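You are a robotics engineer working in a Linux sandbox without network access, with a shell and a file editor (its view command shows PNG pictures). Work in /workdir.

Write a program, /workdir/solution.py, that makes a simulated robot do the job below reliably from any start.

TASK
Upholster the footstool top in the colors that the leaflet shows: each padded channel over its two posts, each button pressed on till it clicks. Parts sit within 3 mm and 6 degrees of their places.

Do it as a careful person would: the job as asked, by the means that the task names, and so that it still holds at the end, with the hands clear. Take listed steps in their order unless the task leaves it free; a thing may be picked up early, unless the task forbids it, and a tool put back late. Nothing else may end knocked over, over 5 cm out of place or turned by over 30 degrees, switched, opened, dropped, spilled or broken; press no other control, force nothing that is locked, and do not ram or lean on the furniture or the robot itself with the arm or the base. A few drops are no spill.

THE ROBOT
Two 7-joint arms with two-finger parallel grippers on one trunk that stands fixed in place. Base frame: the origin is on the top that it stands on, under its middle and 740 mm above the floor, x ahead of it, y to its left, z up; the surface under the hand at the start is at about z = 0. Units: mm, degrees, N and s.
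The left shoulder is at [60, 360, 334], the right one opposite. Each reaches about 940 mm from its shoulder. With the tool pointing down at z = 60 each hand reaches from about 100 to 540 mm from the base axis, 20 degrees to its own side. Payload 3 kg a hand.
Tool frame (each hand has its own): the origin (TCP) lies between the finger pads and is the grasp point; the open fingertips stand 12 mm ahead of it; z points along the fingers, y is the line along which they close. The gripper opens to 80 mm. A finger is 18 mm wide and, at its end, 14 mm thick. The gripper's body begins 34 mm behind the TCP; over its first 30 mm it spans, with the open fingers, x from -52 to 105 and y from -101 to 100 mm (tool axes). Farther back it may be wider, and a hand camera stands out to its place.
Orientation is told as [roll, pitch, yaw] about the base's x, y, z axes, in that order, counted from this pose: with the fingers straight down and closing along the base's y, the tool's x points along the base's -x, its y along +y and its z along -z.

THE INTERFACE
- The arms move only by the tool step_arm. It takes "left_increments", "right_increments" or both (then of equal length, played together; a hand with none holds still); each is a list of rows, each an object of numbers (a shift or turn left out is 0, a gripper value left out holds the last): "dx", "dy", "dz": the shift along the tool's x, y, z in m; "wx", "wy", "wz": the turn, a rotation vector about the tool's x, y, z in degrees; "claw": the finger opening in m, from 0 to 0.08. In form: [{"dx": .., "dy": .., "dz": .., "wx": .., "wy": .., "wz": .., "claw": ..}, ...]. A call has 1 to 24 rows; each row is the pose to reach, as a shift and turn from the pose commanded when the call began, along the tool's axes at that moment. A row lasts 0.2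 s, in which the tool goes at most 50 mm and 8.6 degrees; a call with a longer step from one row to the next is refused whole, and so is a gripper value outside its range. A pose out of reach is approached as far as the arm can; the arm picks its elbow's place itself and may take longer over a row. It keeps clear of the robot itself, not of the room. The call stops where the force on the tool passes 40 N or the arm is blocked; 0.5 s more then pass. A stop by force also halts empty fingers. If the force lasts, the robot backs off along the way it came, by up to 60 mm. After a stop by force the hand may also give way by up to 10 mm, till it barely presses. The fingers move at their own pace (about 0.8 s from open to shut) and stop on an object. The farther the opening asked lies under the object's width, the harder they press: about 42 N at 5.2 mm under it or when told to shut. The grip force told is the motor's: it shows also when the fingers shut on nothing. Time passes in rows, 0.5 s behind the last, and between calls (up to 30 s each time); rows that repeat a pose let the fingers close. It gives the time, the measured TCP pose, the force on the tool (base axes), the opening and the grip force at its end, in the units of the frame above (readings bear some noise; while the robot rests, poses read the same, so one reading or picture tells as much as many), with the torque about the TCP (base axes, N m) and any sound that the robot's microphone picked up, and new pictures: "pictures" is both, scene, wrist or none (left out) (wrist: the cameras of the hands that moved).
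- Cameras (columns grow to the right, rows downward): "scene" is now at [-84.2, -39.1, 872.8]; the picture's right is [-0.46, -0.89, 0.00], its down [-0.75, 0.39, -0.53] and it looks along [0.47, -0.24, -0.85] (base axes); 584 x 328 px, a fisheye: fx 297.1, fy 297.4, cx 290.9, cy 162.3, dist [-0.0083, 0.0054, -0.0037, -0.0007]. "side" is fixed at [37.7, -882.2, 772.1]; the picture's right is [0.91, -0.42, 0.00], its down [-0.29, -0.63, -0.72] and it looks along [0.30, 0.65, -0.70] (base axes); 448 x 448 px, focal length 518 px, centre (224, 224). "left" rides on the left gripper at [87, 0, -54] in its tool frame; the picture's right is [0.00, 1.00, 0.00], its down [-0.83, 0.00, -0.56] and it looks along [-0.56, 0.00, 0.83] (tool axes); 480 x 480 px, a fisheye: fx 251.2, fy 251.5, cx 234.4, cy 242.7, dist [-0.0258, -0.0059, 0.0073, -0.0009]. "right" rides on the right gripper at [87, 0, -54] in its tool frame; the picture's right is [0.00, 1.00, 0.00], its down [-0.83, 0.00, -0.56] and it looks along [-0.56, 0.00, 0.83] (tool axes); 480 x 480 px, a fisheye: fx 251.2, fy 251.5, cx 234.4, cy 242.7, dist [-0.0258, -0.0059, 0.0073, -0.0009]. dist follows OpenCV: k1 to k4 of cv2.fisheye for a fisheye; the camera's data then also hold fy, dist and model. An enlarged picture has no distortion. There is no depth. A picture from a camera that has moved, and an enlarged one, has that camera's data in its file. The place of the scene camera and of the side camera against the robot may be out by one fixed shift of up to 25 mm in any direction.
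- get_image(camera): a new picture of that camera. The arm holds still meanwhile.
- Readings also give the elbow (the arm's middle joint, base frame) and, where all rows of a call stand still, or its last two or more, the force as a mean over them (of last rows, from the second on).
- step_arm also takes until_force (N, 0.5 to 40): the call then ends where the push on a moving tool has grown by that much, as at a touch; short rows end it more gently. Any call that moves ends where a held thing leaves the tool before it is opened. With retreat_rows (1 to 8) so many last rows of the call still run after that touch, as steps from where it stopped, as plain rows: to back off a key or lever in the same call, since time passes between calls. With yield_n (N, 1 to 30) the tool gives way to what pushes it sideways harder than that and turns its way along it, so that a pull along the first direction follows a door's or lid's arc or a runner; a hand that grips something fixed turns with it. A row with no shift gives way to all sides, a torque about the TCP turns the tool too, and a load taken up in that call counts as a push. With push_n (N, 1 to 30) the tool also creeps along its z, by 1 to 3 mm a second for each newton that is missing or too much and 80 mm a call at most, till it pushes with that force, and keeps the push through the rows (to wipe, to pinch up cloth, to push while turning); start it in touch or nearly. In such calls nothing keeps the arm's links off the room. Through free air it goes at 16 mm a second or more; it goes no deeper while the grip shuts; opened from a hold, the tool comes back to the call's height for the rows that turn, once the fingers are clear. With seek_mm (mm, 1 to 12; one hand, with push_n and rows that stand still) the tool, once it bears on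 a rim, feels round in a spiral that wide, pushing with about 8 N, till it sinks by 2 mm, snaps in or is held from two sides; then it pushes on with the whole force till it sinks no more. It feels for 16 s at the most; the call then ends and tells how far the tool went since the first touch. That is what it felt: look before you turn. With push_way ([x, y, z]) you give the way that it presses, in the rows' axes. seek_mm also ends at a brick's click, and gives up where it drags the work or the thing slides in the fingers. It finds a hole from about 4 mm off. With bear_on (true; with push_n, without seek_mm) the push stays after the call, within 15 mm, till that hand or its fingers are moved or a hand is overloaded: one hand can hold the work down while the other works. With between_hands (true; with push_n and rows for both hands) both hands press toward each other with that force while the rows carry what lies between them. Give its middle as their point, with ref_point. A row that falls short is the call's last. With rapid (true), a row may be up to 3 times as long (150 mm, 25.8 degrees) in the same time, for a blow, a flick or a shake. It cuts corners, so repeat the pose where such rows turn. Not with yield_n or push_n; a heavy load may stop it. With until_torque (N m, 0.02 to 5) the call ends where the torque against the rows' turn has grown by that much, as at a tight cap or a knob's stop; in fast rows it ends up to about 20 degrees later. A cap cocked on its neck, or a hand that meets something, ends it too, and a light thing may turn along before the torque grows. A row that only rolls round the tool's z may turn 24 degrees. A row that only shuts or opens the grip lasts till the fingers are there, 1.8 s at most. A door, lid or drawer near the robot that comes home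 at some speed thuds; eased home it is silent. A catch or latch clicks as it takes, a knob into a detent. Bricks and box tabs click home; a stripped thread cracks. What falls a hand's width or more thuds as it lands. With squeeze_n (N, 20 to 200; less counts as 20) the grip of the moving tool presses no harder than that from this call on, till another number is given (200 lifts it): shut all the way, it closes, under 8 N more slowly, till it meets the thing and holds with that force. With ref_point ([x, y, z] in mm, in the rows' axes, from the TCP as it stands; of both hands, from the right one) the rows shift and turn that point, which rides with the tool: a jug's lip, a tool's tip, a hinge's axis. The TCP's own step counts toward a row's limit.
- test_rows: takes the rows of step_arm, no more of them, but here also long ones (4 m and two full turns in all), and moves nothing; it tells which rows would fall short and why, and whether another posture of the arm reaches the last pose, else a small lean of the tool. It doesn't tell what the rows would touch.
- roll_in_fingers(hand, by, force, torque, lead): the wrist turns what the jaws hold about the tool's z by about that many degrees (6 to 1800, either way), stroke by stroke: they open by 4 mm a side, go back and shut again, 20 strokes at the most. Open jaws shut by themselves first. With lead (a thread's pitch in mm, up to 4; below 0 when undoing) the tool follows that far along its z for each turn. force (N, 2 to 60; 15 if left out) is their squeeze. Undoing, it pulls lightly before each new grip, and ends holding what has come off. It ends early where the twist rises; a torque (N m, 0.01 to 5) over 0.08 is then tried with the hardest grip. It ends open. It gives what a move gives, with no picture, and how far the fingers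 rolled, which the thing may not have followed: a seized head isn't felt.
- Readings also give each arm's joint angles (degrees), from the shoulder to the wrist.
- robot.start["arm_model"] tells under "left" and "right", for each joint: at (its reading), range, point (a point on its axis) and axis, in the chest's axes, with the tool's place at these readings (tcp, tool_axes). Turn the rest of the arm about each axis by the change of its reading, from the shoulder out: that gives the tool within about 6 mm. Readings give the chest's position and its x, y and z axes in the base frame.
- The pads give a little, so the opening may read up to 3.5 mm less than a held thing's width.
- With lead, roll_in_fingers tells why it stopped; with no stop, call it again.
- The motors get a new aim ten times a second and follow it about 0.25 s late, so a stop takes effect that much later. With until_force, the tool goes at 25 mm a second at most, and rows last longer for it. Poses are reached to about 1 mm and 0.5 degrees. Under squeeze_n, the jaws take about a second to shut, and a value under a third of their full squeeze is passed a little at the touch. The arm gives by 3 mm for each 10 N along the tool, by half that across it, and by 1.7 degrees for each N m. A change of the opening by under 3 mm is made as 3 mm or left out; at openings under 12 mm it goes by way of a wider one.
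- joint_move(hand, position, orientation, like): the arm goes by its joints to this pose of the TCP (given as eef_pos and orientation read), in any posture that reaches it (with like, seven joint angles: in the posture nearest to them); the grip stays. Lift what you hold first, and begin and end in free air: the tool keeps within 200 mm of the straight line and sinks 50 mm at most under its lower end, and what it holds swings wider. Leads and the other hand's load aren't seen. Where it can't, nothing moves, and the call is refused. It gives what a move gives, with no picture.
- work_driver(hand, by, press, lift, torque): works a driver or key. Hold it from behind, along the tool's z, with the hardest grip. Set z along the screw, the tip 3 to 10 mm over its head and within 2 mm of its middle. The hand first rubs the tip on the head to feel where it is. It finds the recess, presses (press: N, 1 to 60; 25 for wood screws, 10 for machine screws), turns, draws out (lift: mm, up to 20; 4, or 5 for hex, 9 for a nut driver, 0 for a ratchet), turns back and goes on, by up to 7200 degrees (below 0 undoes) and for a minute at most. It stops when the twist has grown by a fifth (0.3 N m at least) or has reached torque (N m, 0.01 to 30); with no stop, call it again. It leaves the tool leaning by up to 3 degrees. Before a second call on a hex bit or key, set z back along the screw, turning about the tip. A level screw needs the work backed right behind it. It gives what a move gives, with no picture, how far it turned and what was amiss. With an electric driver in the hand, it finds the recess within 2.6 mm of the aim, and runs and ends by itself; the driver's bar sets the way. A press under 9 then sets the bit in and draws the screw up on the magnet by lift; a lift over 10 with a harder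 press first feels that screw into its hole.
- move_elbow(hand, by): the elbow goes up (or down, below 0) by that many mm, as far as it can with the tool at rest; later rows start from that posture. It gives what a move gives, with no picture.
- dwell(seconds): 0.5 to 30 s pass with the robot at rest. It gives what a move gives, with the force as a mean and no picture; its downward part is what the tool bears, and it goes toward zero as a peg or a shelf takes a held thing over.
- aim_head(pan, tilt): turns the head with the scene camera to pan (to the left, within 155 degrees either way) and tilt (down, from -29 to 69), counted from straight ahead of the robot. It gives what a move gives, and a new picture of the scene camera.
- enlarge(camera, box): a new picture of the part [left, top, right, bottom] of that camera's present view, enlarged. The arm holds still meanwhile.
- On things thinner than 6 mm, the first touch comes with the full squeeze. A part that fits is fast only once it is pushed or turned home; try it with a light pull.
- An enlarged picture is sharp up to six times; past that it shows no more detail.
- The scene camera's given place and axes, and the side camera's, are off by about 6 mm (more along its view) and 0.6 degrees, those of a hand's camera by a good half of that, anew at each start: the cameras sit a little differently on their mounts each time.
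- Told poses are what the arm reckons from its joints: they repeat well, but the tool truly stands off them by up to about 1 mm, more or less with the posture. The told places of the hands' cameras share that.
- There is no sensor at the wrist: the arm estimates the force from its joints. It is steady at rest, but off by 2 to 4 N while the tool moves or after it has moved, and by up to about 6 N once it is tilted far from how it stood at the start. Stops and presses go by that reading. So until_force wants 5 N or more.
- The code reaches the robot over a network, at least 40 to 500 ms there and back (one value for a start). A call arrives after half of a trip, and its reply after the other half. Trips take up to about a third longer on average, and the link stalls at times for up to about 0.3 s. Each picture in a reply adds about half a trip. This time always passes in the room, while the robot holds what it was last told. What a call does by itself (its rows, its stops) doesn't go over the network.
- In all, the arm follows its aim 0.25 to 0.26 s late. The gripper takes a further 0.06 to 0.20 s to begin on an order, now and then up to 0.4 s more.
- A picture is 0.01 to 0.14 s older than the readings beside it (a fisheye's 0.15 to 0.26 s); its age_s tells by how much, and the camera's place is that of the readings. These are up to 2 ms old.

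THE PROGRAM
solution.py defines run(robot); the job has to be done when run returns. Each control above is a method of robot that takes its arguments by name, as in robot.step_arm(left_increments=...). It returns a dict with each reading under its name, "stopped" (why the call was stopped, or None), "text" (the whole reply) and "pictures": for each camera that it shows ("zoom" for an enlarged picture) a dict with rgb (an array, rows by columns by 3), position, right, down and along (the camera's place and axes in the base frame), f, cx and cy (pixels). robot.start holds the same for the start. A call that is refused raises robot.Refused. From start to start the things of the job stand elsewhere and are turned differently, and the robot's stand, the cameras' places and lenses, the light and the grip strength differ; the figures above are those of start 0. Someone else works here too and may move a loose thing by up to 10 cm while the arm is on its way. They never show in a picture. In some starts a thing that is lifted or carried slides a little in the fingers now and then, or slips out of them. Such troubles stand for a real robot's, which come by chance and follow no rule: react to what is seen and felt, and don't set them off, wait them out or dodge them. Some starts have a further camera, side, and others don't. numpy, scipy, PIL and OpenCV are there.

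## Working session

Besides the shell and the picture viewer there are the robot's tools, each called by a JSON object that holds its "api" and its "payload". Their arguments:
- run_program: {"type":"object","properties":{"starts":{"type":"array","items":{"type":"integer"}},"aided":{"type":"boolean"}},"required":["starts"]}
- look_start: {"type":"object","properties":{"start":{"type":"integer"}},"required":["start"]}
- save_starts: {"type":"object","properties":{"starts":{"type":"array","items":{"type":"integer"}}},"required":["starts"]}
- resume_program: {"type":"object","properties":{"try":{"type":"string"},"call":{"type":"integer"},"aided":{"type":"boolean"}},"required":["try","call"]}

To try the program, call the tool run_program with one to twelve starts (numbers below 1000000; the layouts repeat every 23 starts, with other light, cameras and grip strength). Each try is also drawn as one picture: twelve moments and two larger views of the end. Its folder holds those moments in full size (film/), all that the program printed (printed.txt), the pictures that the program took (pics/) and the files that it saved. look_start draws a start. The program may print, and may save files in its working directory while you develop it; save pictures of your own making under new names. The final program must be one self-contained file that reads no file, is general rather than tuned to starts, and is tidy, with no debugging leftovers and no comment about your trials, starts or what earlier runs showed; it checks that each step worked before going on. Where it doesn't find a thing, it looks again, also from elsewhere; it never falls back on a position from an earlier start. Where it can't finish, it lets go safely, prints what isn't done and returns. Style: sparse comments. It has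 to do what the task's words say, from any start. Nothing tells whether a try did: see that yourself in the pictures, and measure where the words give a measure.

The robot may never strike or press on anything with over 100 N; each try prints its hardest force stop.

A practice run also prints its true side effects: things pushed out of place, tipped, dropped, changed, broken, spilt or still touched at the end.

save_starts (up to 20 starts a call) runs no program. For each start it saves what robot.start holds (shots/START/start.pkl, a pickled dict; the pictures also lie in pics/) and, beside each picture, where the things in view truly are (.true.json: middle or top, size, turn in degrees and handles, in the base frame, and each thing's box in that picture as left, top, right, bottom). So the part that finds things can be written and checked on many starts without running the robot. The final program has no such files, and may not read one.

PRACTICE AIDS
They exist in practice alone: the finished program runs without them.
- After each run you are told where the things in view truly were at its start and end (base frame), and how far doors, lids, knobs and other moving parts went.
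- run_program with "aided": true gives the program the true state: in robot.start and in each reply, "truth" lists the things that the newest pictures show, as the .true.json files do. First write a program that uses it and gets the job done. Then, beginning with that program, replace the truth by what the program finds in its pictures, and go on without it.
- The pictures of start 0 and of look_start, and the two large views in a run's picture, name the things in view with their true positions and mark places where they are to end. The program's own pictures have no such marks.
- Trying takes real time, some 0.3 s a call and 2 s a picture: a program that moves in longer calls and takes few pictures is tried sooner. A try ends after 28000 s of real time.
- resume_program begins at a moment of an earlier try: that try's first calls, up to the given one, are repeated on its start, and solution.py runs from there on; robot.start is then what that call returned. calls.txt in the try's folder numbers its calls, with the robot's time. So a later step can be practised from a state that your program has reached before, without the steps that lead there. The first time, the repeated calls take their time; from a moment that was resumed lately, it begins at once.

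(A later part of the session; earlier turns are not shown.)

```bash
cd /workdir && cat src/a_core.py src/a_space.py
```

```text
"""Upholsters the footstool top: four padded channels, then eight buttons, in the leaflet's colours."""
import itertools
import math
from dataclasses import dataclass, replace
from functools import cached_property

import cv2
import numpy as np
from scipy.optimize import least_squares, linear_sum_assignment, minimize
from scipy.spatial.transform import Rotation

# Lengths in mm. The board's x runs across the channels; its tag is on the -y side.
SLOTS = 56.5 * np.array([-1.5, -.5, .5, 1.5])
EYELETS = np.array([-42.1, 42.1])
TIP_Z = 50.
POSTS = np.array([(x, y, TIP_Z) for x in SLOTS for y in EYELETS])
SEAT_Z = {'channel': 14., 'button': 43.}
SIZE = {'channel': np.array([54., 170., 32.]), 'button': np.array([26., 26., 14.])}
EYELET_CENTRES = np.array([(0, y, 29.1) for y in EYELETS])
FINGERTIP = 12.
OPENING = {'channel': 62., 'button': 34.}
TURNS = {'channel': (0, 180), 'button': range(0, 360, 6)}
LEAFLET_WIDTH, LEAFLET_SLOPE, LEAFLET_LEAN = 420., 300., 30.
PANEL, PANEL_SCALE = (133.7, 69.3, 0), .484

# Link number, centre (from the right shoulder, all joints at zero), radius.
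LINK_BALLS = np.array([
    (0, 0, 0, -180, 60), (0, 0, 0, -130, 62), (0, 0, -25, -75, 62), (0, 0, -30, 0, 62), (0, 0, -75, 0, 60),
    (1, 0, 30, 0, 62), (1, 0, 75, 0, 60), (1, 0, 25, 70, 60), (1, 0, 0, 125, 60), (1, 0, 0, 175, 60),
    (2, 0, 0, 220, 60), (2, 35, 25, 265, 58), (2, 82, 20, 316, 58), (2, 82, 60, 316, 58),
    (3, 82, -20, 316, 58), (3, 82, -60, 316, 58), (3, 35, -25, 370, 56), (3, 0, 0, 415, 60),
    (4, 0, 0, 475, 60), (4, 0, 45, 520, 50), (4, 0, 80, 565, 36), (4, 0, 88, 605, 36), (4, 0, 90, 645, 40),
    (4, 0, 75, 700, 58), (4, 0, 45, 700, 58),
    (5, 0, 0, 700, 54), (5, -45, 0, 690, 54), (5, -88, 0, 660, 52), (5, -88, 0, 710, 50)], float)
# Centre in the right hand's tool frame, radius. The camera and its stalk come first.
CAMERA_BALLS = [(91, 0, -61, 16), (66, 0, -82, 12), (45, 0, -92, 12)] + [
    (x, y, z, 8) for x in (85, 98) for y in (-8, 8) for z in (-52, -70)]
HAND_BALLS = np.array(
    CAMERA_BALLS + [(0, 0, -125, 46), (0, 0, -160, 46), (0, -62, -127, 28)]
    + [(-44, y, z, 8) for y in (-8, 8) for z in (-52, -61, -70, -79)]
    + [(0, y, -56, 23) for y in np.linspace(-78, 78, 9)]
    + [(0, y, -78, 31) for y in np.linspace(-70, 70, 7)]
    + [(x, y, -46, 12) for x in (-9, 9) for y in (-89, 89)], float)
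FINGER_BALLS = np.array([(-3, 7, 5, 7), (3, 7, 5, 7), (0, 7, -5, 8), (0, 13, -16, 11), (0, 18, -28, 12)], float)
PARKED = np.radians([(azimuth, -12, 0, 100, 0, 88, -60) for azimuth in (-70, -125, -25)])

# Least clearance of the body, of the fingers, from the robot itself and above the table.
TRANSIT, CLOSE = np.array([11, 9, 40, 58]), np.array([0, 0, 38, -2])

rng = np.random.default_rng(0)


class Trouble(Exception):
    """A step did not work; it may be tried again."""


class Slipped(Trouble):
    def __init__(self, part, spot):
        super().__init__(f'the {part} slipped out of the fingers')
        self.part, self.spot = part, spot


def frame(position=(0, 0, 0), yaw=0., pitch=0., roll=0.):
    T = np.eye(4)
    T[:3, :3] = Rotation.from_euler('xyz', [roll, pitch, yaw], degrees=True).as_matrix()
    T[:3, 3] = position
    return T


DOWN = np.diag([-1., 1., -1., 1.])
inverse = np.linalg.inv


def tool(position, yaw, lean=0.):
    return frame(position, yaw, lean) @ DOWN


def shifted(T, by):
    return frame(by) @ T


def backed(T, by):
    return T @ frame((0, 0, -by))


def apply(T, points):
    return np.asarray(points, float) @ T[:3, :3].T + T[:3, 3]


def yaw_of(T):
    return math.degrees(math.atan2(-T[0, 1], T[1, 1]))


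def levelled(T):
    return frame((*T[:2, 3], 0), yaw_of(T))


def apart(A, B):
    return float(np.linalg.norm(A[:2, 3] - B[:2, 3]))


def grid(xs, ys, z=0.):
    X, Y = np.meshgrid(xs, ys)
    return np.dstack([X, Y, np.full(X.shape, float(z))])


def block(T, centre, size, rounding=0.):
    """An upright prism with rounded corners in the frame T."""
    return inverse(T @ frame(centre)), np.array(size) / 2, rounding


def distances(blocks, points):
    """Signed distance of each point to each block; blocks along the last axis."""
    T, half, rounding = (np.array(a, np.float32) for a in zip(*blocks))
    local = points.reshape(-1, 3).astype(np.float32) @ T[:, :3, :3].transpose(2, 1, 0).reshape(3, -1)
    local = np.abs(local.reshape(-1, 3, len(T)) + T[:, :3, 3].T) - half.T
    flat = corner(local[:, 0] + rounding, local[:, 1] + rounding) - rounding
    return corner(flat, local[:, 2]).reshape(points.shape[:-1] + (len(T),))


def corner(a, b):
    return np.sqrt(np.maximum(a, 0) ** 2 + np.maximum(b, 0) ** 2) + np.minimum(np.maximum(a, b), 0)


def ball_gaps(a, ra, b, rb):
    a, ra, b, rb = (x.astype(np.float32) for x in (a, ra, b, rb))
    square = (a * a).sum(-1)[..., None] + (b * b).sum(-1)[..., None, :] - 2 * a @ np.swapaxes(b, -1, -2)
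    return np.sqrt(np.maximum(square, 0)) - ra[:, None] - rb


MAST = [block(frame(), *shape) for shape in (
    ((0, 0, 20), (104, 104, 60), 52), ((0, 0, 65), (76, 76, 40), 20), ((-27, 0, 97), (186, 60, 26), 6),
    ((-88, 0, 115), (36, 36, 24), 18), ((-110, 0, 880), (220, 220, 200), 100))] + [
    block(frame((-10, 0, 100), pitch=-12), (0, 0, 400), (50, 44, 800), 22)]
FEET = [block(frame((0, y, 0)), *shape) for shape in (
    ((60, 0, 70), (132, 132, 140), 66), ((0, 0, 45), (170, 140, 90), 40), ((60, 0, 10), (146, 146, 60), 73),
    ((-17, 0, 5), (160, 190, 30), 10)) for y in (-360, 360)]


@dataclass(eq=False)
class Part:
    kind: str
    colour: str
    pose: np.ndarray  # the middle of its underside; in the tool frame while it is held
    score: float = 1.

    def block(self, base=np.eye(4)):
        size = SIZE[self.kind]
        return block(base @ self.pose, (0, 0, size[2] / 2), size + 2, 13 if self.kind == 'button' else 8)

    def balls(self):
        if self.kind == 'button':
            return np.array([[*apply(self.pose, (0, 0, 10)), 14]])
        return np.c_[apply(self.pose, grid((-12, 12), np.linspace(-70, 70, 7), 16).reshape(-1, 3)), np.full(14, 17)]

    def __str__(self):
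        return f'{self.colour} {self.kind}'


class Arm:
    def __init__(self, name, start):
        model, chest = start['arm_model'][name], np.array(start['chest position'])
        self.name, self.side = name, 1 if name == 'right' else -1
        self.at = np.radians(model['at'])
        self.low, self.high = np.radians(model['range']).T + np.radians([[4], [-4]])
        self.points = np.array(model['point']) + chest
        self.axes = np.array(model['axis']) / np.linalg.norm(model['axis'], axis=1)[:, None]
        self.cross = np.array([np.cross(np.eye(3), a) for a in self.axes])
        self.flange = frame(np.array(model['tcp']) + chest)
        self.flange[:3, :3] = Rotation.from_matrix(np.array(model['tool_axes']).T).as_matrix()
        self.link = LINK_BALLS[:, 0].astype(int)
        centres = np.c_[self.points[0] + LINK_BALLS[:, 1:4] * [1, self.side, 1], np.ones(len(self.link))]
        self.centres = inverse(self.links(np.zeros((1, 7)))[0, self.link]) @ centres[..., None]
        self.picture = start['pictures'][name]
        self.mount = inverse(tool_reading(start, name)) @ camera_frame(self.picture)
        self.correction, self.mat = frame(), None
        self.held, self.way_out = None, []

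    def links(self, q):
        turn = (q - self.at)[..., None, None]
        T = np.zeros(q.shape + (4, 4))
        T[..., :3, :3] = np.eye(3) + np.sin(turn) * self.cross + (1 - np.cos(turn)) * (self.cross @ self.cross)
        T[..., :3, 3] = self.points - (T[..., :3, :3] @ self.points[..., None])[..., 0]
        T[..., 3, 3] = 1
        for j in range(1, 7):
            T[:, j] = T[:, j - 1] @ T[:, j]
        return T

    def forward(self, q):
        return self.links(q)[:, 6] @ self.flange

    def solve(self, q, goal, steps=40):
        """Damped inverse kinematics from the seeds q; gives the angles and which of them got there."""
        q = np.clip(q, self.low, self.high)
        for _ in range(steps):
            T = self.links(q)
            now = T[:, 6] @ self.flange
            turn = Rotation.from_matrix(goal[..., :3, :3] @ now[:, :3, :3].transpose(0, 2, 1)).as_rotvec()
            error = np.c_[goal[..., :3, 3] - now[:, :3, 3], 200 * turn]
            axes = (T[..., :3, :3] @ self.axes[..., None])[..., 0]
            pivots = (T[..., :3, :3] @ self.points[..., None])[..., 0] + T[..., :3, 3]
            J = np.concatenate([np.cross(axes, now[:, None, :3, 3] - pivots), 200 * axes], 2)
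            for _ in range(2):
                step = (J @ np.linalg.solve(J.transpose(0, 2, 1) @ J + 100 * np.eye(6), error[..., None]))[..., 0]
                J = J * ~(((q <= self.low) & (step < 0)) | ((q >= self.high) & (step > 0)))[..., None]
            q = np.clip(q + step / np.maximum(1, np.abs(step).max(1, keepdims=True) / .4), self.low, self.high)
        return q, np.linalg.norm(error, axis=1) < 1

    def seeds(self, goals, count):
        """For each goal the plain elbow-up posture, then ever less usual ones."""
        away = goals[:, :2, 3] - self.points[0, :2]
        bearing = np.arctan2(away[:, 1], away[:, 0]) * self.side
        yaw = np.arctan2(-goals[:, 0, 1], goals[:, 1, 1]) * self.side
        q = np.tile(np.radians([0, 15, 0, 130, 0, 80, 0.]), (len(goals), count, 1))
        q[..., 0], q[..., 6] = bearing[:, None], (bearing - yaw)[:, None]
        spread = np.linspace(0, 1, count)[:, None] ** .5 * np.radians([50, 20, 50, 20, 130, 40, 90])
        q += spread * rng.standard_normal(q.shape)
        q[..., 6] = (q[..., 6] + math.radians(225)) % math.tau - math.radians(225)
        return q.reshape(-1, 7)

    def strain(self, q):
        """Zero for a plain posture; grows with a swung elbow or wrist and near the ends of the joints."""
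        near_end = np.maximum(0, 1 - np.minimum(q - self.low, self.high - q) / math.radians(12))
        bent = np.maximum(0, math.radians(45) - q[:, 3])
        return .5 * np.abs(q[:, 2]) + .4 * np.abs(q[:, 4]) + (near_end ** 2).sum(1) + 3 * bent

    def riding(self, opening, load=None):
        """Balls in the tool frame that cover the hand, the fingers and the load, in that order."""
        finger = FINGER_BALLS + [0, opening / 2, 0, 0]
        balls = [HAND_BALLS * [1, self.side, 1, 1], finger, finger * [1, -1, 1, 1]]
        return np.vstack(balls + ([load.balls()] if load else []))

    def balls(self, q, riding):
        """For each posture the centres of the balls on the links and on the tool; and their radii."""
        T = self.links(q)
        centres = [(T[:, self.link] @ self.centres)[..., :3, 0], carried(T[:, 6] @ self.flange, riding)]
        return np.concatenate(centres, 1), np.r_[LINK_BALLS[:, 4], riding[:, 3]]


def carried(poses, balls):
    return balls[:, :3] @ np.swapaxes(poses[..., :3, :3], -1, -2) + poses[..., None, :3, 3]


def tool_reading(state, hand):
    roll, pitch, yaw = state[hand + '_orientation']
    return frame(state[hand + '_eef_pos'], yaw, pitch, roll) @ DOWN


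def camera_frame(picture):
    T = frame(picture['position'])
    T[:3, :3] = Rotation.from_matrix(np.array([picture[k] for k in ('right', 'down', 'along')]).T).as_matrix()
    return T


@dataclass
class Way:
    """By the joints to the gate, then in straight legs by way of near to the goal."""
    cost: float
    q: np.ndarray
    gate: np.ndarray
    near: np.ndarray
    goal: np.ndarray


class Space:
    """What one arm has to keep clear of; fingers and load may touch the work."""
    ASIDE = np.array([(0, 0, 15), (0, 0, 30), (0, 0, 50), (0, 0, 75)] + [
        (r * math.cos(a), r * math.sin(a), z) for r, z in ((25, 55), (50, 50), (50, 90), (90, 50), (140, 50))
        for a in np.arange(8) * math.tau / 8])

    def __init__(self, arm, blocks, other_balls, opening, load, work=()):
        self.arm, self.other, self.work = arm, other_balls, len(work)
        self.blocks = [*work, *blocks, *MAST, *FEET[::-1]]
        self.riding, self.empty = arm.riding(opening, load), arm.riding(opening)

    def slacks(self, centres, radii, hand, margins):
        """Room to spare beyond each of the margins; the hand's balls begin at that number."""
        fingers = hand + len(HAND_BALLS)
        gaps, floor = distances(self.blocks, centres) - radii[:, None], centres[..., 2] - radii
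        body = np.minimum(gaps.min(-1), floor)[..., :fingers].min(-1)
        tips = gaps[..., fingers:, self.work:].min((-1, -2))
        gaps[..., hand:hand + len(CAMERA_BALLS), :] += 8
        other = ball_gaps(centres, radii, *self.other).min((-1, -2)) - 4
        robot = np.minimum(gaps[..., :fingers, -4:].min((-1, -2)), other)
        return np.stack([body, tips, robot, floor.min(-1)], -1) - margins

    def hand(self, poses, margins, loaded=True):
        riding = self.riding if loaded else self.empty
        return self.slacks(carried(poses, riding), riding[:, 3], 0, margins)

    def whole(self, q, margins, loaded=True):
        centres, radii = self.arm.balls(q, self.riding if loaded else self.empty)
        elbow, wrist, hand = np.searchsorted(self.arm.link, (2, 5, 6))
        slacks = self.slacks(centres[:, elbow:], radii[elbow:], hand - elbow, margins)
        for first, until, extra in ((wrist - 4, elbow + 1, 19), (hand, wrist - 4, 25)):
            own = ball_gaps(centres[:, first:], radii[first:], centres[:, :until], radii[:until]).min((1, 2))
            slacks[:, 2] = np.minimum(slacks[:, 2], own + extra - margins[2])
        return slacks

    def free(self, q):
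        return self.whole(q, TRANSIT).min(-1)

    def solutions(self, goals, count, now):
        """Postures for the goals, some of them found from the present one; with the goal number of each."""
        index = np.repeat(np.arange(len(goals)), count)
        seeds = self.arm.seeds(goals, count)
        seeds[count - 1::count] = now
        q, good = self.arm.solve(seeds, goals[index])
        return q[good], index[good]

    def effort(self, q, now):
        return self.arm.strain(q) + .06 * np.linalg.norm(q - now, axis=1)

    def postures(self, goals, now, count=8):
        """Clear postures in free air for any of the goals, the best first; with their goal numbers."""
        q, index = self.solutions(np.array(goals), count, now) if len(goals) else (np.zeros((0, 7)), np.zeros(0))
        if len(q):
            order = np.argsort(self.effort(q, now))
            order = order[self.free(q[order]) > 1]
            q, index = q[order], index[order]
        return q, index

    @staticmethod
    def tightness(slacks):
        cost = (np.maximum(0, 1 - slacks[..., :3] / (25, 5, 10)) ** 2 * (2.5, 1.5, 2.5)).sum(-1)
        return np.where(slacks.min(-1) < 0, np.inf, cost + 3 * np.maximum(0, 1 - slacks[..., 0] / 5))

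    def gate(self, q, near):
        """From the posture q by a straight leg towards free air: the cost, the angles and the pose there."""
        def rate(on_leg, at_end, aside):
            return (self.tightness(on_leg.min(1)) / 3 + np.maximum(0, 2 - at_end).sum(-1) / 12
                    + np.linalg.norm(aside - (0, 0, 50), axis=1) / 200 + 99 * (at_end[:, 2] < -1))

        legs = np.tile(near, (len(self.ASIDE), 4, 1, 1))
        legs[..., :3, 3] += self.ASIDE[:, None] * np.array([.1, .3, .6, 1])[:, None]
        rough = rate(self.hand(legs, CLOSE), self.hand(legs[:, -1], TRANSIT), self.ASIDE)
        chosen = np.r_[0, 1, np.argsort(rough)[:8]]
        angles, good = self.arm.solve(np.tile(q, (4 * len(chosen), 1)), legs[chosen].reshape(-1, 4, 4), 14)
        cost = rate(self.whole(angles, CLOSE).reshape(-1, 4, 4), self.whole(angles[3::4], TRANSIT), self.ASIDE[chosen])
        cost[~good.reshape(-1, 4).all(1)] = np.inf
        return cost.min(), angles[3::4][cost.argmin()], legs[chosen[cost.argmin()], -1]

    def way(self, goals, now, limit=50):
        """The best way to any of the goals that costs less than the limit, or None."""
        goals, best = np.array(goals), None
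        cost = self.tightness(np.min([self.hand(backed(goals, d), CLOSE, False) for d in (0, 25)], 0))
        goals, cost = goals[cost < limit], cost[cost < limit]
        q, index = self.solutions(goals, int(np.clip(240 / len(goals), 5, 30)), now) if len(goals) else ((), ())
        if not len(q):
            return None
        cost = np.maximum(cost[index], self.tightness(self.whole(q, CLOSE, False) + 1)) + self.effort(q, now)
        order = np.argsort(cost)
        for i in order[np.sort(np.unique(index[order], return_index=True)[1])][:8]:
            if cost[i] < limit:
                near = backed(goals[index[i]], 25)
                extra, angles, gate = self.gate(q[i], near)
                if cost[i] + extra < limit:
                    best, limit = Way(cost[i] + extra, angles, gate, near, goals[index[i]]), cost[i] + extra - .1
        return best

    def route(self, start, end):
        """Joint angles to pass through from start to end, by two random trees that grow together; or None."""
        arm, ends = self.arm, np.array([start, end])
        at_ends, spots = self.whole(ends, TRANSIT), arm.forward(ends)[:, :3, 3]

        def allowed(a, b, count):
            """Checks so many postures on each line; the margins shrink near an end that is itself tight."""
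            q = np.linspace(a, b, count + 1, axis=1)[:, 1:].reshape(-1, 7)
            away = np.maximum(0, np.linalg.norm(arm.forward(q)[:, None, :3, 3] - spots, axis=-1) - 30)
            least = np.minimum(2, (at_ends - 1.5 + away[..., None] * (.05, .1, .03, .5)).min(1))
            return (self.whole(q, TRANSIT) >= least).all(1).reshape(-1, count)

        def clear(a, b):
            return all(allowed([a], [b], 2 + int(np.abs(b - a).max() / step)).all() for step in (.2, .02))

        def shortened(path):
            for _ in range(2):
                rest, path = [q for a, b in zip(path, path[1:]) for q in ((a + b) / 2, b)], path[:1]
                while rest:
                    k = next((k for k in range(len(rest) - 1, 0, -1) if clear(path[-1], rest[k])), 0)
                    path, rest = path + [rest[k]], rest[k + 1:]
                path.reverse()
            return path[1:]

        if clear(start, end):
            return [end]
        trees = [[start]], [[end]]
        for turn in range(240):
            paths, others = trees[turn % 2], trees[1 - turn % 2]
            nodes, far = np.array([p[-1] for p in paths]), np.array([p[-1] for p in others])
            picked = nodes[(len(nodes) * rng.random(14) ** .5).astype(int)]
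            scale = rng.choice((.05, .15, .4), (14, 1))
            aims = picked + scale * rng.standard_normal((14, 7))
            goals = arm.forward(picked[:8])
            goals[:, :3, 3] += 300 * scale[:8] * (rng.standard_normal((8, 3)) + (0, 0, .7))
            aims[:8] = arm.solve(aims[:8], goals, 5)[0]
            aims[-2:] = far[rng.integers(len(far))], np.r_[picked[-1, 0], PARKED[0, 1:]]
            nearest = np.linalg.norm(aims[:, None] - nodes, axis=-1).argmin(1)
            steps = np.clip(aims, arm.low, arm.high) - nodes[nearest]
            steps /= np.maximum(1, np.abs(steps).max(1, keepdims=True) / .35)
            share = allowed(nodes[nearest], nodes[nearest] + steps, 12).cumprod(1).mean(1)
            grown = [paths[k] + [nodes[k] + step * (s if s == 1 else .7 * s)]
                     for k, step, s in zip(nearest, steps, share) if s > .3]
            paths += grown
            if grown:
                new = np.array([p[-1] for p in grown])
                partner = np.linalg.norm(new[:, None] - far, axis=-1).argmin(1)
                for path, k, hopeful in zip(grown, partner, allowed(new, far[partner], 7).all(1)):
                    if hopeful and clear(path[-1], far[k]):
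                        return shortened((path + others[k][::-1])[::-1 if turn % 2 else 1])
        return None


def is_direct(arm, a, b):
    """Whether the tool stays near a straight line while the joints go from a to b."""
    spots = arm.forward(np.linspace(a, b, 9))[:, :3, 3]
    bulge = np.linalg.norm(spots - np.linspace(spots[0], spots[-1], 9), axis=1).max()
    sag = min(spots[0, 2], spots[-1, 2]) - spots[:, 2].min()
    return bulge < 110 and sag < 25 and np.abs(b - a).max() < 2.4


@dataclass(frozen=True)
class Grip:
    """A positive shift leaves more of the part on the camera's side; the jaws sweep it in from the side."""
    kind: str
    lean: float = 0
    shift: float = 0
    side: float = 0

    @property
    def opening(self):
        return OPENING[self.kind] + 2 * abs(self.side)

    @property
    def penalty(self):
        shift = abs(self.shift) / 50 + (self.shift < -25) if self.kind == 'channel' else abs(self.shift) / 8
        return .6 * bool(self.lean) + abs(self.lean) / 30 + shift + abs(self.side) / 14

    @property
    def places(self):
        return self.shift >= -25 if self.kind == 'channel' else abs(self.lean) <= 20

    def load(self, colour=None, swept=True):
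        lean = math.radians(self.lean)
        z = 31 if self.kind == 'channel' else 2.7 + FINGERTIP * math.cos(lean) + 9 * abs(math.sin(lean))
        return Part(self.kind, colour, inverse(tool((0 if swept else self.side, self.shift, z), 90, self.lean)))


GRIPS = {kind: sorted((Grip(kind, *g) for g in itertools.product(*choices)), key=lambda grip: grip.penalty)
         for kind, choices in (('channel', ((0, -10, 15, -20, 30, 40), (0, -25, 25, -50, 45, 60))),
                               ('button', ((0, -10, 10, -20, 20, -28, 30, 40, 50), (0, -4, 4), (0, -12, 12, -22, 22))))}


def tool_goals(pose, load):
    """The poses of the tool that hold the load at that pose."""
    return [pose @ frame(yaw=turn) @ inverse(load.pose) for turn in TURNS[load.kind]]


def parking(other, spot, now):
    """Where the other arm waits during work at the spot: where it is, if that leaves room."""
    options = PARKED[np.argsort(np.abs(PARKED - now).max(1) > .1, kind='stable')]
    centres = other.balls(options, other.riding(80))[0][:, np.searchsorted(other.link, 3):]
    room = np.linalg.norm(centres[..., :2] - spot[:2], axis=-1).min(1)
    return options[np.minimum(room, min(300, np.linalg.norm(spot[:2] - other.points[0, :2]) - 20)).argmax()]
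```

```bash
cd /workdir && cat src/f_job.py
```

```text
class Job:
    OVERVIEWS = ((260, -40, 410), 22), ((300, 120, 410), -25), ((300, -200, 410), 20), ((380, 0, 410), 70)

    def __init__(self, robot):
        self.rig, self.bench = Rig(robot), Bench()
        self.arms = self.rig.arms
        self.design, self.barred = None, []

    def space(self, arm, spot=None, opening=None, load=None, taking=None, placing=False):
        """With a spot, the other arm is taken to be parked for work there."""
        rig, bench, other = self.rig, self.bench, self.rig.other(arm)
        q = rig.angles(other) if spot is None else parking(other, spot, rig.angles(other))
        centres, radii = other.balls(q[None], other.riding(rig.width(other), other.held))
        blocks, work = bench.fixtures() + bench.loose(taking), bench.work()
        if not placing:
            blocks, work = blocks + work, [taking.block()] if taking else []
        return Space(arm, blocks, (centres[0], radii), opening or rig.width(arm), load or arm.held, work)

    def way(self, arm, pose, load, opening, limit=50, **purpose):
        goals = [goal for goal in tool_goals(pose, load) if not any(
            arm is who and apart(goal, T) < 30 and np.abs(goal - T)[:3, :3].max() < .2 for who, T in self.barred)]
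        if goals:
            return self.space(arm, pose[:3, 3], opening, load, **purpose).way(goals, self.rig.angles(arm), limit)

    def leave(self, arm):
        """Back out to free air."""
        if arm.way_out:
            legs, arm.way_out = arm.way_out, []
            self.rig.move(arm, *legs, step=15, hold=0)

    def go(self, arm, q):
        self.leave(arm)
        if np.abs(self.rig.angles(arm) - q).max() < .02:
            return
        for _ in range(4):
            route = self.space(arm).route(self.rig.angles(arm), q)
            if route and all(self.rig.follow(arm, node) for node in route):
                return
        raise Trouble(f'the {arm.name} arm finds no clear route')

    def travel(self, arm, q, spot):
        """To the posture, for work at the spot; the other arm makes room first."""
        rig, other = self.rig, self.rig.other(arm)
        self.leave(arm)
        wait = parking(other, spot, rig.angles(other))
        if np.abs(rig.angles(other) - wait).max() > .1:
            if self.space(other).free(wait[None]) < 0 or apart(rig.pose(arm), frame(other.points[0])) < 330:
                self.go(arm, PARKED[0])
            self.go(other, wait)
        self.go(arm, q)
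        rig.call('dwell', seconds=.5)

    def enter(self, arm, way):
        try:
            self.travel(arm, way.q, way.goal[:3, 3])
            if not self.rig.reaches(arm, way.near, way.goal):
                raise Trouble(f'the {arm.name} arm would fall short')
        except Trouble:
            self.barred.append((arm, way.goal))
            raise

    def visit(self, arm, poses):
        """Goes to one of the poses in free air, if it can."""
        postures = self.space(arm, poses[0][:3, 3]).postures(poses, self.rig.angles(arm), 12)[0]
        if len(postures):
            self.travel(arm, postures[0], poses[0][:3, 3])
        return len(postures) > 0

    def look(self, arm):
        view = self.rig.view(arm)
        self.bench.note(view)
        return view

    def get_bearings(self):
        rig, bench, views = self.rig, self.bench, []
        for arm in self.arms:
            pose = rig.pose(arm)
            rig.move(arm, shifted(pose, (0, 0, max(0, 410 - pose[2, 3]))), step=35, opening=80)
        views += [rig.view(arm) for arm in self.arms]
        for position, yaw in self.OVERVIEWS:
            if self.visit(self.arms[0], [tool(position, yaw, -5)]):
                views.append(rig.view(self.arms[0]))
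                leaflet, fit = find_leaflet(views[-1:])
                board, match = find_board(views[-1:])
                if fit > .75 and match > .6:
                    bench.leaflet, bench.board, bench.wall = leaflet, board, find_wall(views, leaflet)[0]
                    break
        else:
            raise Trouble('the leaflet and the board are not both in sight')
        for arm in self.arms:
            views += self.persist(self.calibrate, arm) or []
        views += self.read_leaflet(views)
        facing = [v for v in views if apply(inverse(face_of(bench.leaflet)), v.eye)[2] > 100]
        bench.leaflet = find_leaflet(facing, bench.leaflet)[0]
        bench.wall = find_wall(views, bench.leaflet)[0]
        for view in views:
            bench.note(view)

    def over_board(self, arm, height, turns, shift=0):
        """Takes a view of the board at a turn of the hand that is not yet among the turns; or None."""
        centre = self.bench.board[:3, 3] + (0, 0, height)
        yaws = [yaw for yaw in range(0, 360, 20) if all(abs((yaw - used + 180) % 360 - 180) > 35 for used in turns)]
        if yaws and self.visit(arm, [tool(centre, yaw) @ frame((shift, 0, 0)) for yaw in yaws]):
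            turns.append(yaw_of(self.rig.pose(arm)))
            return self.rig.view(arm)

    def calibrate(self, arm):
        """Finds how the hand's camera sits, from views of the posts at several heights and turns."""
        bench, turns = self.bench, []
        views = [view for height, shift in ((260, 0), (135, -60), (135, 20), (90, 0), (135, -40), (190, -30))
                 if (view := self.over_board(arm, height, turns, shift))]
        if len(views) < 4:
            raise Trouble(f'the {arm.name} arm does not get over the board')
        board = find_board(views, (), find_board(views[-1:], (), bench.board, 120)[0], 10)[0]
        for reach in (12, 4):
            tips = [tip for view in views for tip in find_tips(view, board, bench.open_posts(), reach)[0]]
            if len(tips) < 15:
                raise Trouble('too few posts show')
            board, errors = fit_board(tips, board, 5, arm)
        if np.percentile(errors, 80) > 1.3:
            arm.correction = frame()
            raise Trouble('the views of the posts disagree')
        bench.board = board
        return views

    def refind_board(self):
        bench, turns = self.bench, []
        for height, arm in itertools.product((230, 300, 170), self.arms):
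            view = self.over_board(arm, height, turns)
            if view:
                known = bench.board
                for guess in (known, find_board([view], bench.fitted(), known, 130)[0]):
                    bench.board = guess
                    if bench.track([view], 12, 3) and bench.track([view], 4, 1):
                        bench.board_moved = False
                        return bench.note(view)
                bench.board = known
        raise Trouble('the board is not in sight')

    def read_leaflet(self, views):
        """Reads the colours from close by; gives the new views."""
        bench, new = self.bench, []
        for x, y, z in ((100, -110, 240), (0, -120, 280), (140, -160, 300), (60, -200, 330)):
            poses = [bench.leaflet @ tool((x, y, z), 90 + turn, -15) for turn in (0, -20, 20)]
            arm = next((arm for arm in self.arms[::-1] if self.visit(arm, poses)), None)
            if arm:
                new.append(self.rig.view(arm))
                self.design = read_design(new[-1], find_leaflet(new[-1:], bench.leaflet)[0])
                if self.design:
                    return new
        raise Trouble('the leaflet cannot be read')

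    def scout(self):
        """Takes the look that promises most."""
        rig, bench = self.rig, self.bench
        worth = bench.wanted()
        cells, worth = bench.CELLS[worth > worth.max() / 100], worth[worth > worth.max() / 100]
        spots = cells[rng.choice(len(cells), 150, p=worth / worth.sum())]
        poses = np.array([tool(spot + (*rng.normal(0, 90, 2), rng.uniform(200, 330)), rng.uniform(0, 360)) for spot in spots])
        options = []
        for arm in self.arms:
            space, now = self.space(arm, bench.board[:3, 3]), rig.angles(arm)
            q, index = space.postures(poses[space.hand(poses, TRANSIT).min(-1) > 5], now, 2)
            for q in q[np.sort(np.unique(index, return_index=True)[1])][:30]:
                seen = bench.well_seen(rig.preview(arm, q), cells)
                switch = 1.3 if np.abs(PARKED - now).max(1).min() < .1 else 1
                options.append((worth[seen].sum() / switch / (3 + space.effort(q[None], now)[0]), arm, q))
        if not options:
            raise Trouble('there is nowhere to look from')
        _, arm, q = max(options, key=lambda option: option[0])
        self.travel(arm, q, arm.forward(q[None])[0, :3, 3])
        self.look(arm)

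    def locate(self, kind, colour):
        """The known parts of that sort, the surest first; looks around until there is one."""
        for looks in range(13):
            parts = sorted((p for p in self.bench.parts if (p.kind, p.colour) == (kind, colour)), key=lambda p: -p.score)
            if parts and parts[0].score > .3 - .03 * looks:
                return [p for p in parts if p.score > parts[0].score / 4]
            self.scout()
        raise Trouble(f'no {colour} {kind} is in sight')

    def plan(self, part, seat):
        """The cheapest way to take the part, and whether it can go straight on to its seat from that grip."""
        best, limit = None, 50
        for grip in GRIPS[part.kind]:
            for arm in self.arms:
                if grip.penalty + .3 > limit:
                    return best
                base = grip.penalty + .25 * (np.abs(PARKED - self.rig.angles(arm)).max(1).min() < .1)
                way = self.way(arm, part.pose, grip.load(swept=False), grip.opening, limit - base, taking=part)
                if way:
                    detour = 1.5 + self.best_placing(part.kind, seat)[0]
                    onward = grip.places and self.placing(arm, replace(grip, side=0), seat)
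                    direct = bool(onward) and onward + grip.penalty < detour
                    cost = base + way.cost + (onward + grip.penalty if direct else detour) - detour + 1.5
                    if cost < limit:
                        best, limit = (arm, grip, way, direct), cost
        return best

    def placing(self, arm, grip, seat):
        """The cost of bringing a part to its seat in that grip; None if it can't be done."""
        key = arm.name, grip, tuple(np.round((self.bench.board @ seat)[:2, 3] / 5)), len(self.barred)
        if key not in self.costs:
            way = self.way(arm, self.bench.board @ seat, grip.load(), grip.opening, placing=True)
            self.costs[key] = way and way.cost
        return self.costs[key]

    def best_placing(self, kind, seat):
        best = 50, None, None
        for grip, arm in itertools.product(GRIPS[kind], self.arms):
            if grip.places and not grip.side and 2 * grip.penalty + .3 < best[0]:
                cost = self.placing(arm, grip, seat)
                if cost and cost + 2 * grip.penalty < best[0]:
                    best = cost + 2 * grip.penalty, arm, grip
        return best

    def sight(self, arm, part, reach):
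        """Looks at the part from close by and corrects its pose."""
        planned, view = part.pose, self.look(arm)
        if part in self.bench.parts:
            if part.kind == 'channel':
                pose = find_channel(view, part.pose, part.colour, reach, np.array([reach, reach, .5, reach / 2, .1]))
            else:
                pose = find_button(view, part.pose, part.colour, grid(*[np.arange(-reach, reach, .4)] * 2).reshape(-1, 3))
            if pose is not None:
                turn = (yaw_of(pose) - yaw_of(planned) + 90) % 180 - 90 if part.kind == 'channel' else 0
                part.pose, part.score = frame((*pose[:2, 3], planned[2, 3]), yaw_of(planned) + turn), 2.5
                return
            self.bench.lose(part)
        raise Trouble(f'the {part} is not where it was')

    def pick(self, arm, part, grip, way):
        rig, planned = self.rig, part.pose
        self.leave(arm)
        if abs(rig.width(arm) - grip.opening) > 1.5:
            rig.jaws(arm, grip.opening)
        self.enter(arm, way)
        for reach in (14, 6):
            self.sight(arm, part, reach)
            near, goal = (part.pose @ inverse(planned) @ T for T in (way.near, way.goal))
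            slack = self.space(arm, taking=part).hand(np.array([near, goal]), CLOSE).min()
            if slack < -1 or apart(goal, way.goal) > 25:
                raise Trouble(f'the {part} calls for another approach')
            arm.way_out = [way.gate]
            if reach > 6:
                rig.move(arm, near, step=12, hold=2)
        arm.way_out = [near, way.gate]
        rig.move(arm, near, goal, step=5, until_force=9)
        if np.linalg.norm((rig.pose(arm) - goal)[:3, 3]) > 2.5:
            self.barred.append((arm, goal))
            raise Trouble(f'the hand does not get down to the {part}')
        rig.jaws(arm, 0)
        if abs(rig.width(arm) - SIZE[part.kind][0] + 1.3) > 3:
            rig.jaws(arm, grip.opening)
            raise Trouble(f'the grip on the {part} is wrong')
        self.bench.parts.remove(part)
        in_hand = inverse(rig.pose(arm)) @ part.pose
        arm.held = grip.load(part.colour)
        arm.held.pose[[0, 2], 3] = in_hand[[0, 2], 3]
        self.check_load(arm, rig.view(arm))
        self.leave(arm)

    def check_load(self, arm, view):
        """Measures how the part sits in the fingers."""
        held, hand = arm.held, self.rig.pose(arm)
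        pose = hand @ held.pose
        if held.kind == 'channel':
            pose = find_channel(view, pose, held.colour, 8, np.array([.5, 5, .7, .5, .5]))
        else:
            shifts = grid(np.arange(-1, 1.1, .25), np.arange(-7, 7, .15)).reshape(-1, 3) @ pose[:3, :3].T
            pose = find_button(view, pose, held.colour, shifts, hand[:3, 1])
        if pose is None:
            raise Trouble(f'the {held} has shifted in the fingers')
        held.pose = inverse(hand) @ pose

    def release(self, arm):
        part, arm.held = arm.held, None
        part.pose = self.rig.pose(arm) @ part.pose
        self.rig.jaws(arm, OPENING[part.kind])
        return part

    def set_down(self, arm, seat=None):
        """Lays the held part on the mat; given a seat, where it can be taken in a grip that suits the seat."""
        rig, held = self.rig, arm.held
        _, taker, grip = self.best_placing(held.kind, seat) if seat is not None else (0, None, None)
        options = []
        for pose in self.bench.free_spots(held.kind, rig.pose(arm)[:3, 3])[:120:3]:
            way = self.way(arm, pose, held, OPENING[held.kind])
            onward = way and taker and self.way(taker, pose, grip.load(), grip.opening)
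            if way and (onward or not taker):
                options.append((way.cost + (onward.cost if taker else 0), len(options), way))
                if options[-1][0] < 1.5 + len(options) / 4:
                    break
        if not options:
            raise Trouble(f'there is no room to lay the {held} down')
        way = min(options)[2]
        self.enter(arm, way)
        self.look(arm)
        arm.way_out = [way.near, way.gate]
        rig.move(arm, way.near, step=12, hold=0)
        rig.move(arm, way.goal, step=3, until_force=7)
        part = self.release(arm)
        part.pose = levelled(part.pose)
        self.bench.parts.append(part)
        self.leave(arm)

    def fetch(self, kind, colour, seat):
        """Takes such a part in a grip that suits the seat; gives the arm."""
        for _ in range(3):
            part, plan = next(((p, plan) for p in self.locate(kind, colour) if (plan := self.plan(p, seat))), (None, None))
            if not plan:
                self.scout()
                raise Trouble(f'no hand gets at the {colour} {kind}')
            arm, grip, way, direct = plan
            self.pick(arm, part, grip, way)
            if direct:
                return arm
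            self.set_down(arm, seat)
        raise Trouble(f'no grip on the {colour} {kind} suits its place')

    def line_up(self, arm, seat, height):
        """Brings the held part over the seat, by sight; gives the tool's pose for the seat."""
        rig, bench, views = self.rig, self.bench, []
        for _ in range(5):
            views.append(rig.view(arm))
            self.check_load(arm, views[-1])
            bench.board_moved = not bench.track(views[-2:])
            if bench.board_moved and len(views) > 1:
                raise Trouble('the posts are not where they were')
            aim = bench.board @ seat @ inverse(arm.held.pose)
            hover = shifted(aim, (0, 0, height - seat[2, 3]))
            if np.linalg.norm((hover - rig.pose(arm))[:3, 3]) < 2.5 and not bench.board_moved:
                return aim
            if self.space(arm, placing=True).hand(np.array([hover, aim]), CLOSE).min() < -2:
                raise Trouble('the board calls for another approach')
            rig.move(arm, hover, step=12, hold=2)
        raise Trouble(f'the {arm.held} does not settle over its place')

    def thread(self, arm, seat):
        """Lowers the held part onto its posts and lets go."""
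        rig, bench, held = self.rig, self.bench, arm.held
        way = self.way(arm, bench.board @ seat, held, OPENING[held.kind], placing=True)
        if not way:
            raise Trouble(f'the {held} cannot be brought to its place in this grip')
        self.enter(arm, way)
        seat = seat @ frame(yaw=yaw_of(inverse(bench.board) @ way.goal @ held.pose))
        height, threaded = (TIP_Z + 8, 38) if held.kind == 'channel' else (TIP_Z + 24, 46.5)
        for miss in (0, 2, -2, 4, -4):
            aim = self.line_up(arm, seat, height)
            aim = shifted(aim, miss * (aim @ held.pose)[:3, 1])
            above = shifted(aim, (0, 0, TIP_Z + 6 - seat[2, 3]))
            arm.way_out = [shifted(aim, (0, 0, 70))]
            rig.move(arm, above, step=8, hold=0)
            rig.move(arm, above, shifted(aim, (0, 0, -1)), step=3, until_force=7)
            if (rig.pose(arm) @ held.pose)[2, 3] < threaded:
                return self.release(arm)
            rig.move(arm, shifted(aim, (0, 0, height - seat[2, 3])), step=10, hold=2)
        raise Trouble(f'the {held} does not go on')

    def press(self, arm, top, force):
        """Presses on the point with shut fingers; gives the height at which they stopped."""
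        rig = self.rig
        lowest = np.array([(x, 0, FINGERTIP) for x in (-9, 9)])
        goal = rig.pose(arm)
        goal[:3, 3] = top - (0, 0, apply(goal, lowest)[:, 2].min() - goal[2, 3])
        rig.move(arm, shifted(rig.pose(arm), (0, 0, goal[2, 3] + 10 - rig.pose(arm)[2, 3])), step=10, hold=0)
        if rig.width(arm) > 3:
            rig.jaws(arm, 0)
        arm.way_out = [shifted(goal, (0, 0, 50))]
        rig.move(arm, shifted(goal, (0, 0, 6)), step=10, hold=0)
        rig.move(arm, shifted(goal, (0, 0, -4 - force / 3)), step=1.5, hold=0, until_force=force)
        return apply(rig.pose(arm), lowest)[:, 2].min()

    def lay_channel(self, slot):
        bench, colour = self.bench, self.design[0][slot]
        seat = bench.seat('channel', slot)
        arm = self.fetch('channel', colour, seat)
        self.thread(arm, seat)
        bench.channels[slot] = colour
        self.leave(arm)
        view = self.look(arm)
        bench.board_moved = not bench.track([view])

    def fit_button(self, post):
        bench, colour = self.bench, self.design[1][post]
        seat = bench.seat('button', post)
        arm = self.fetch('button', colour, seat)
        clicks = self.rig.clicks
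        self.thread(arm, seat)
        for force in (7, 12, 20, 30):
            self.press(arm, apply(bench.board @ seat, (0, 0, SIZE['button'][2])), force)
            if self.rig.clicks > clicks:
                bench.buttons[post] = colour
                return self.leave(arm)
        raise Trouble(f'the {colour} button does not click')

    def recover(self):
        for arm in self.arms:
            self.leave(arm)
            if arm.held:
                self.set_down(arm)

    def persist(self, step, *arguments):
        for _ in range(8):
            try:
                self.costs = {}
                self.recover()
                if self.bench.board_moved:
                    self.refind_board()
                return step(*arguments)
            except Slipped as slip:
                print(slip)
                self.bench.suspect(slip.spot)
            except Trouble as trouble:
                print(trouble)

    def withdraw(self):
        for arm in self.arms:
            self.go(arm, PARKED[0])

    def work(self):
        self.get_bearings()
        for slot in range(len(SLOTS)):
            if not self.bench.channels[slot]:
                self.persist(self.lay_channel, slot)
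        for post in range(len(POSTS)):
            if self.bench.channels[post // 2] and not self.bench.buttons[post]:
                self.persist(self.fit_button, post)


def run(robot):
    job = Job(robot)
    try:
        job.work()
    except Trouble as trouble:
        print(trouble)
    job.persist(job.withdraw)
    bench = job.bench
    undone = [f'channel {k + 1}' for k, colour in enumerate(bench.channels) if not colour]
    undone += [f'button {k + 1}' for k, colour in enumerate(bench.buttons) if not colour]
    print('Not done: ' + ', '.join(undone) if undone else 'The footstool top is upholstered.')
```

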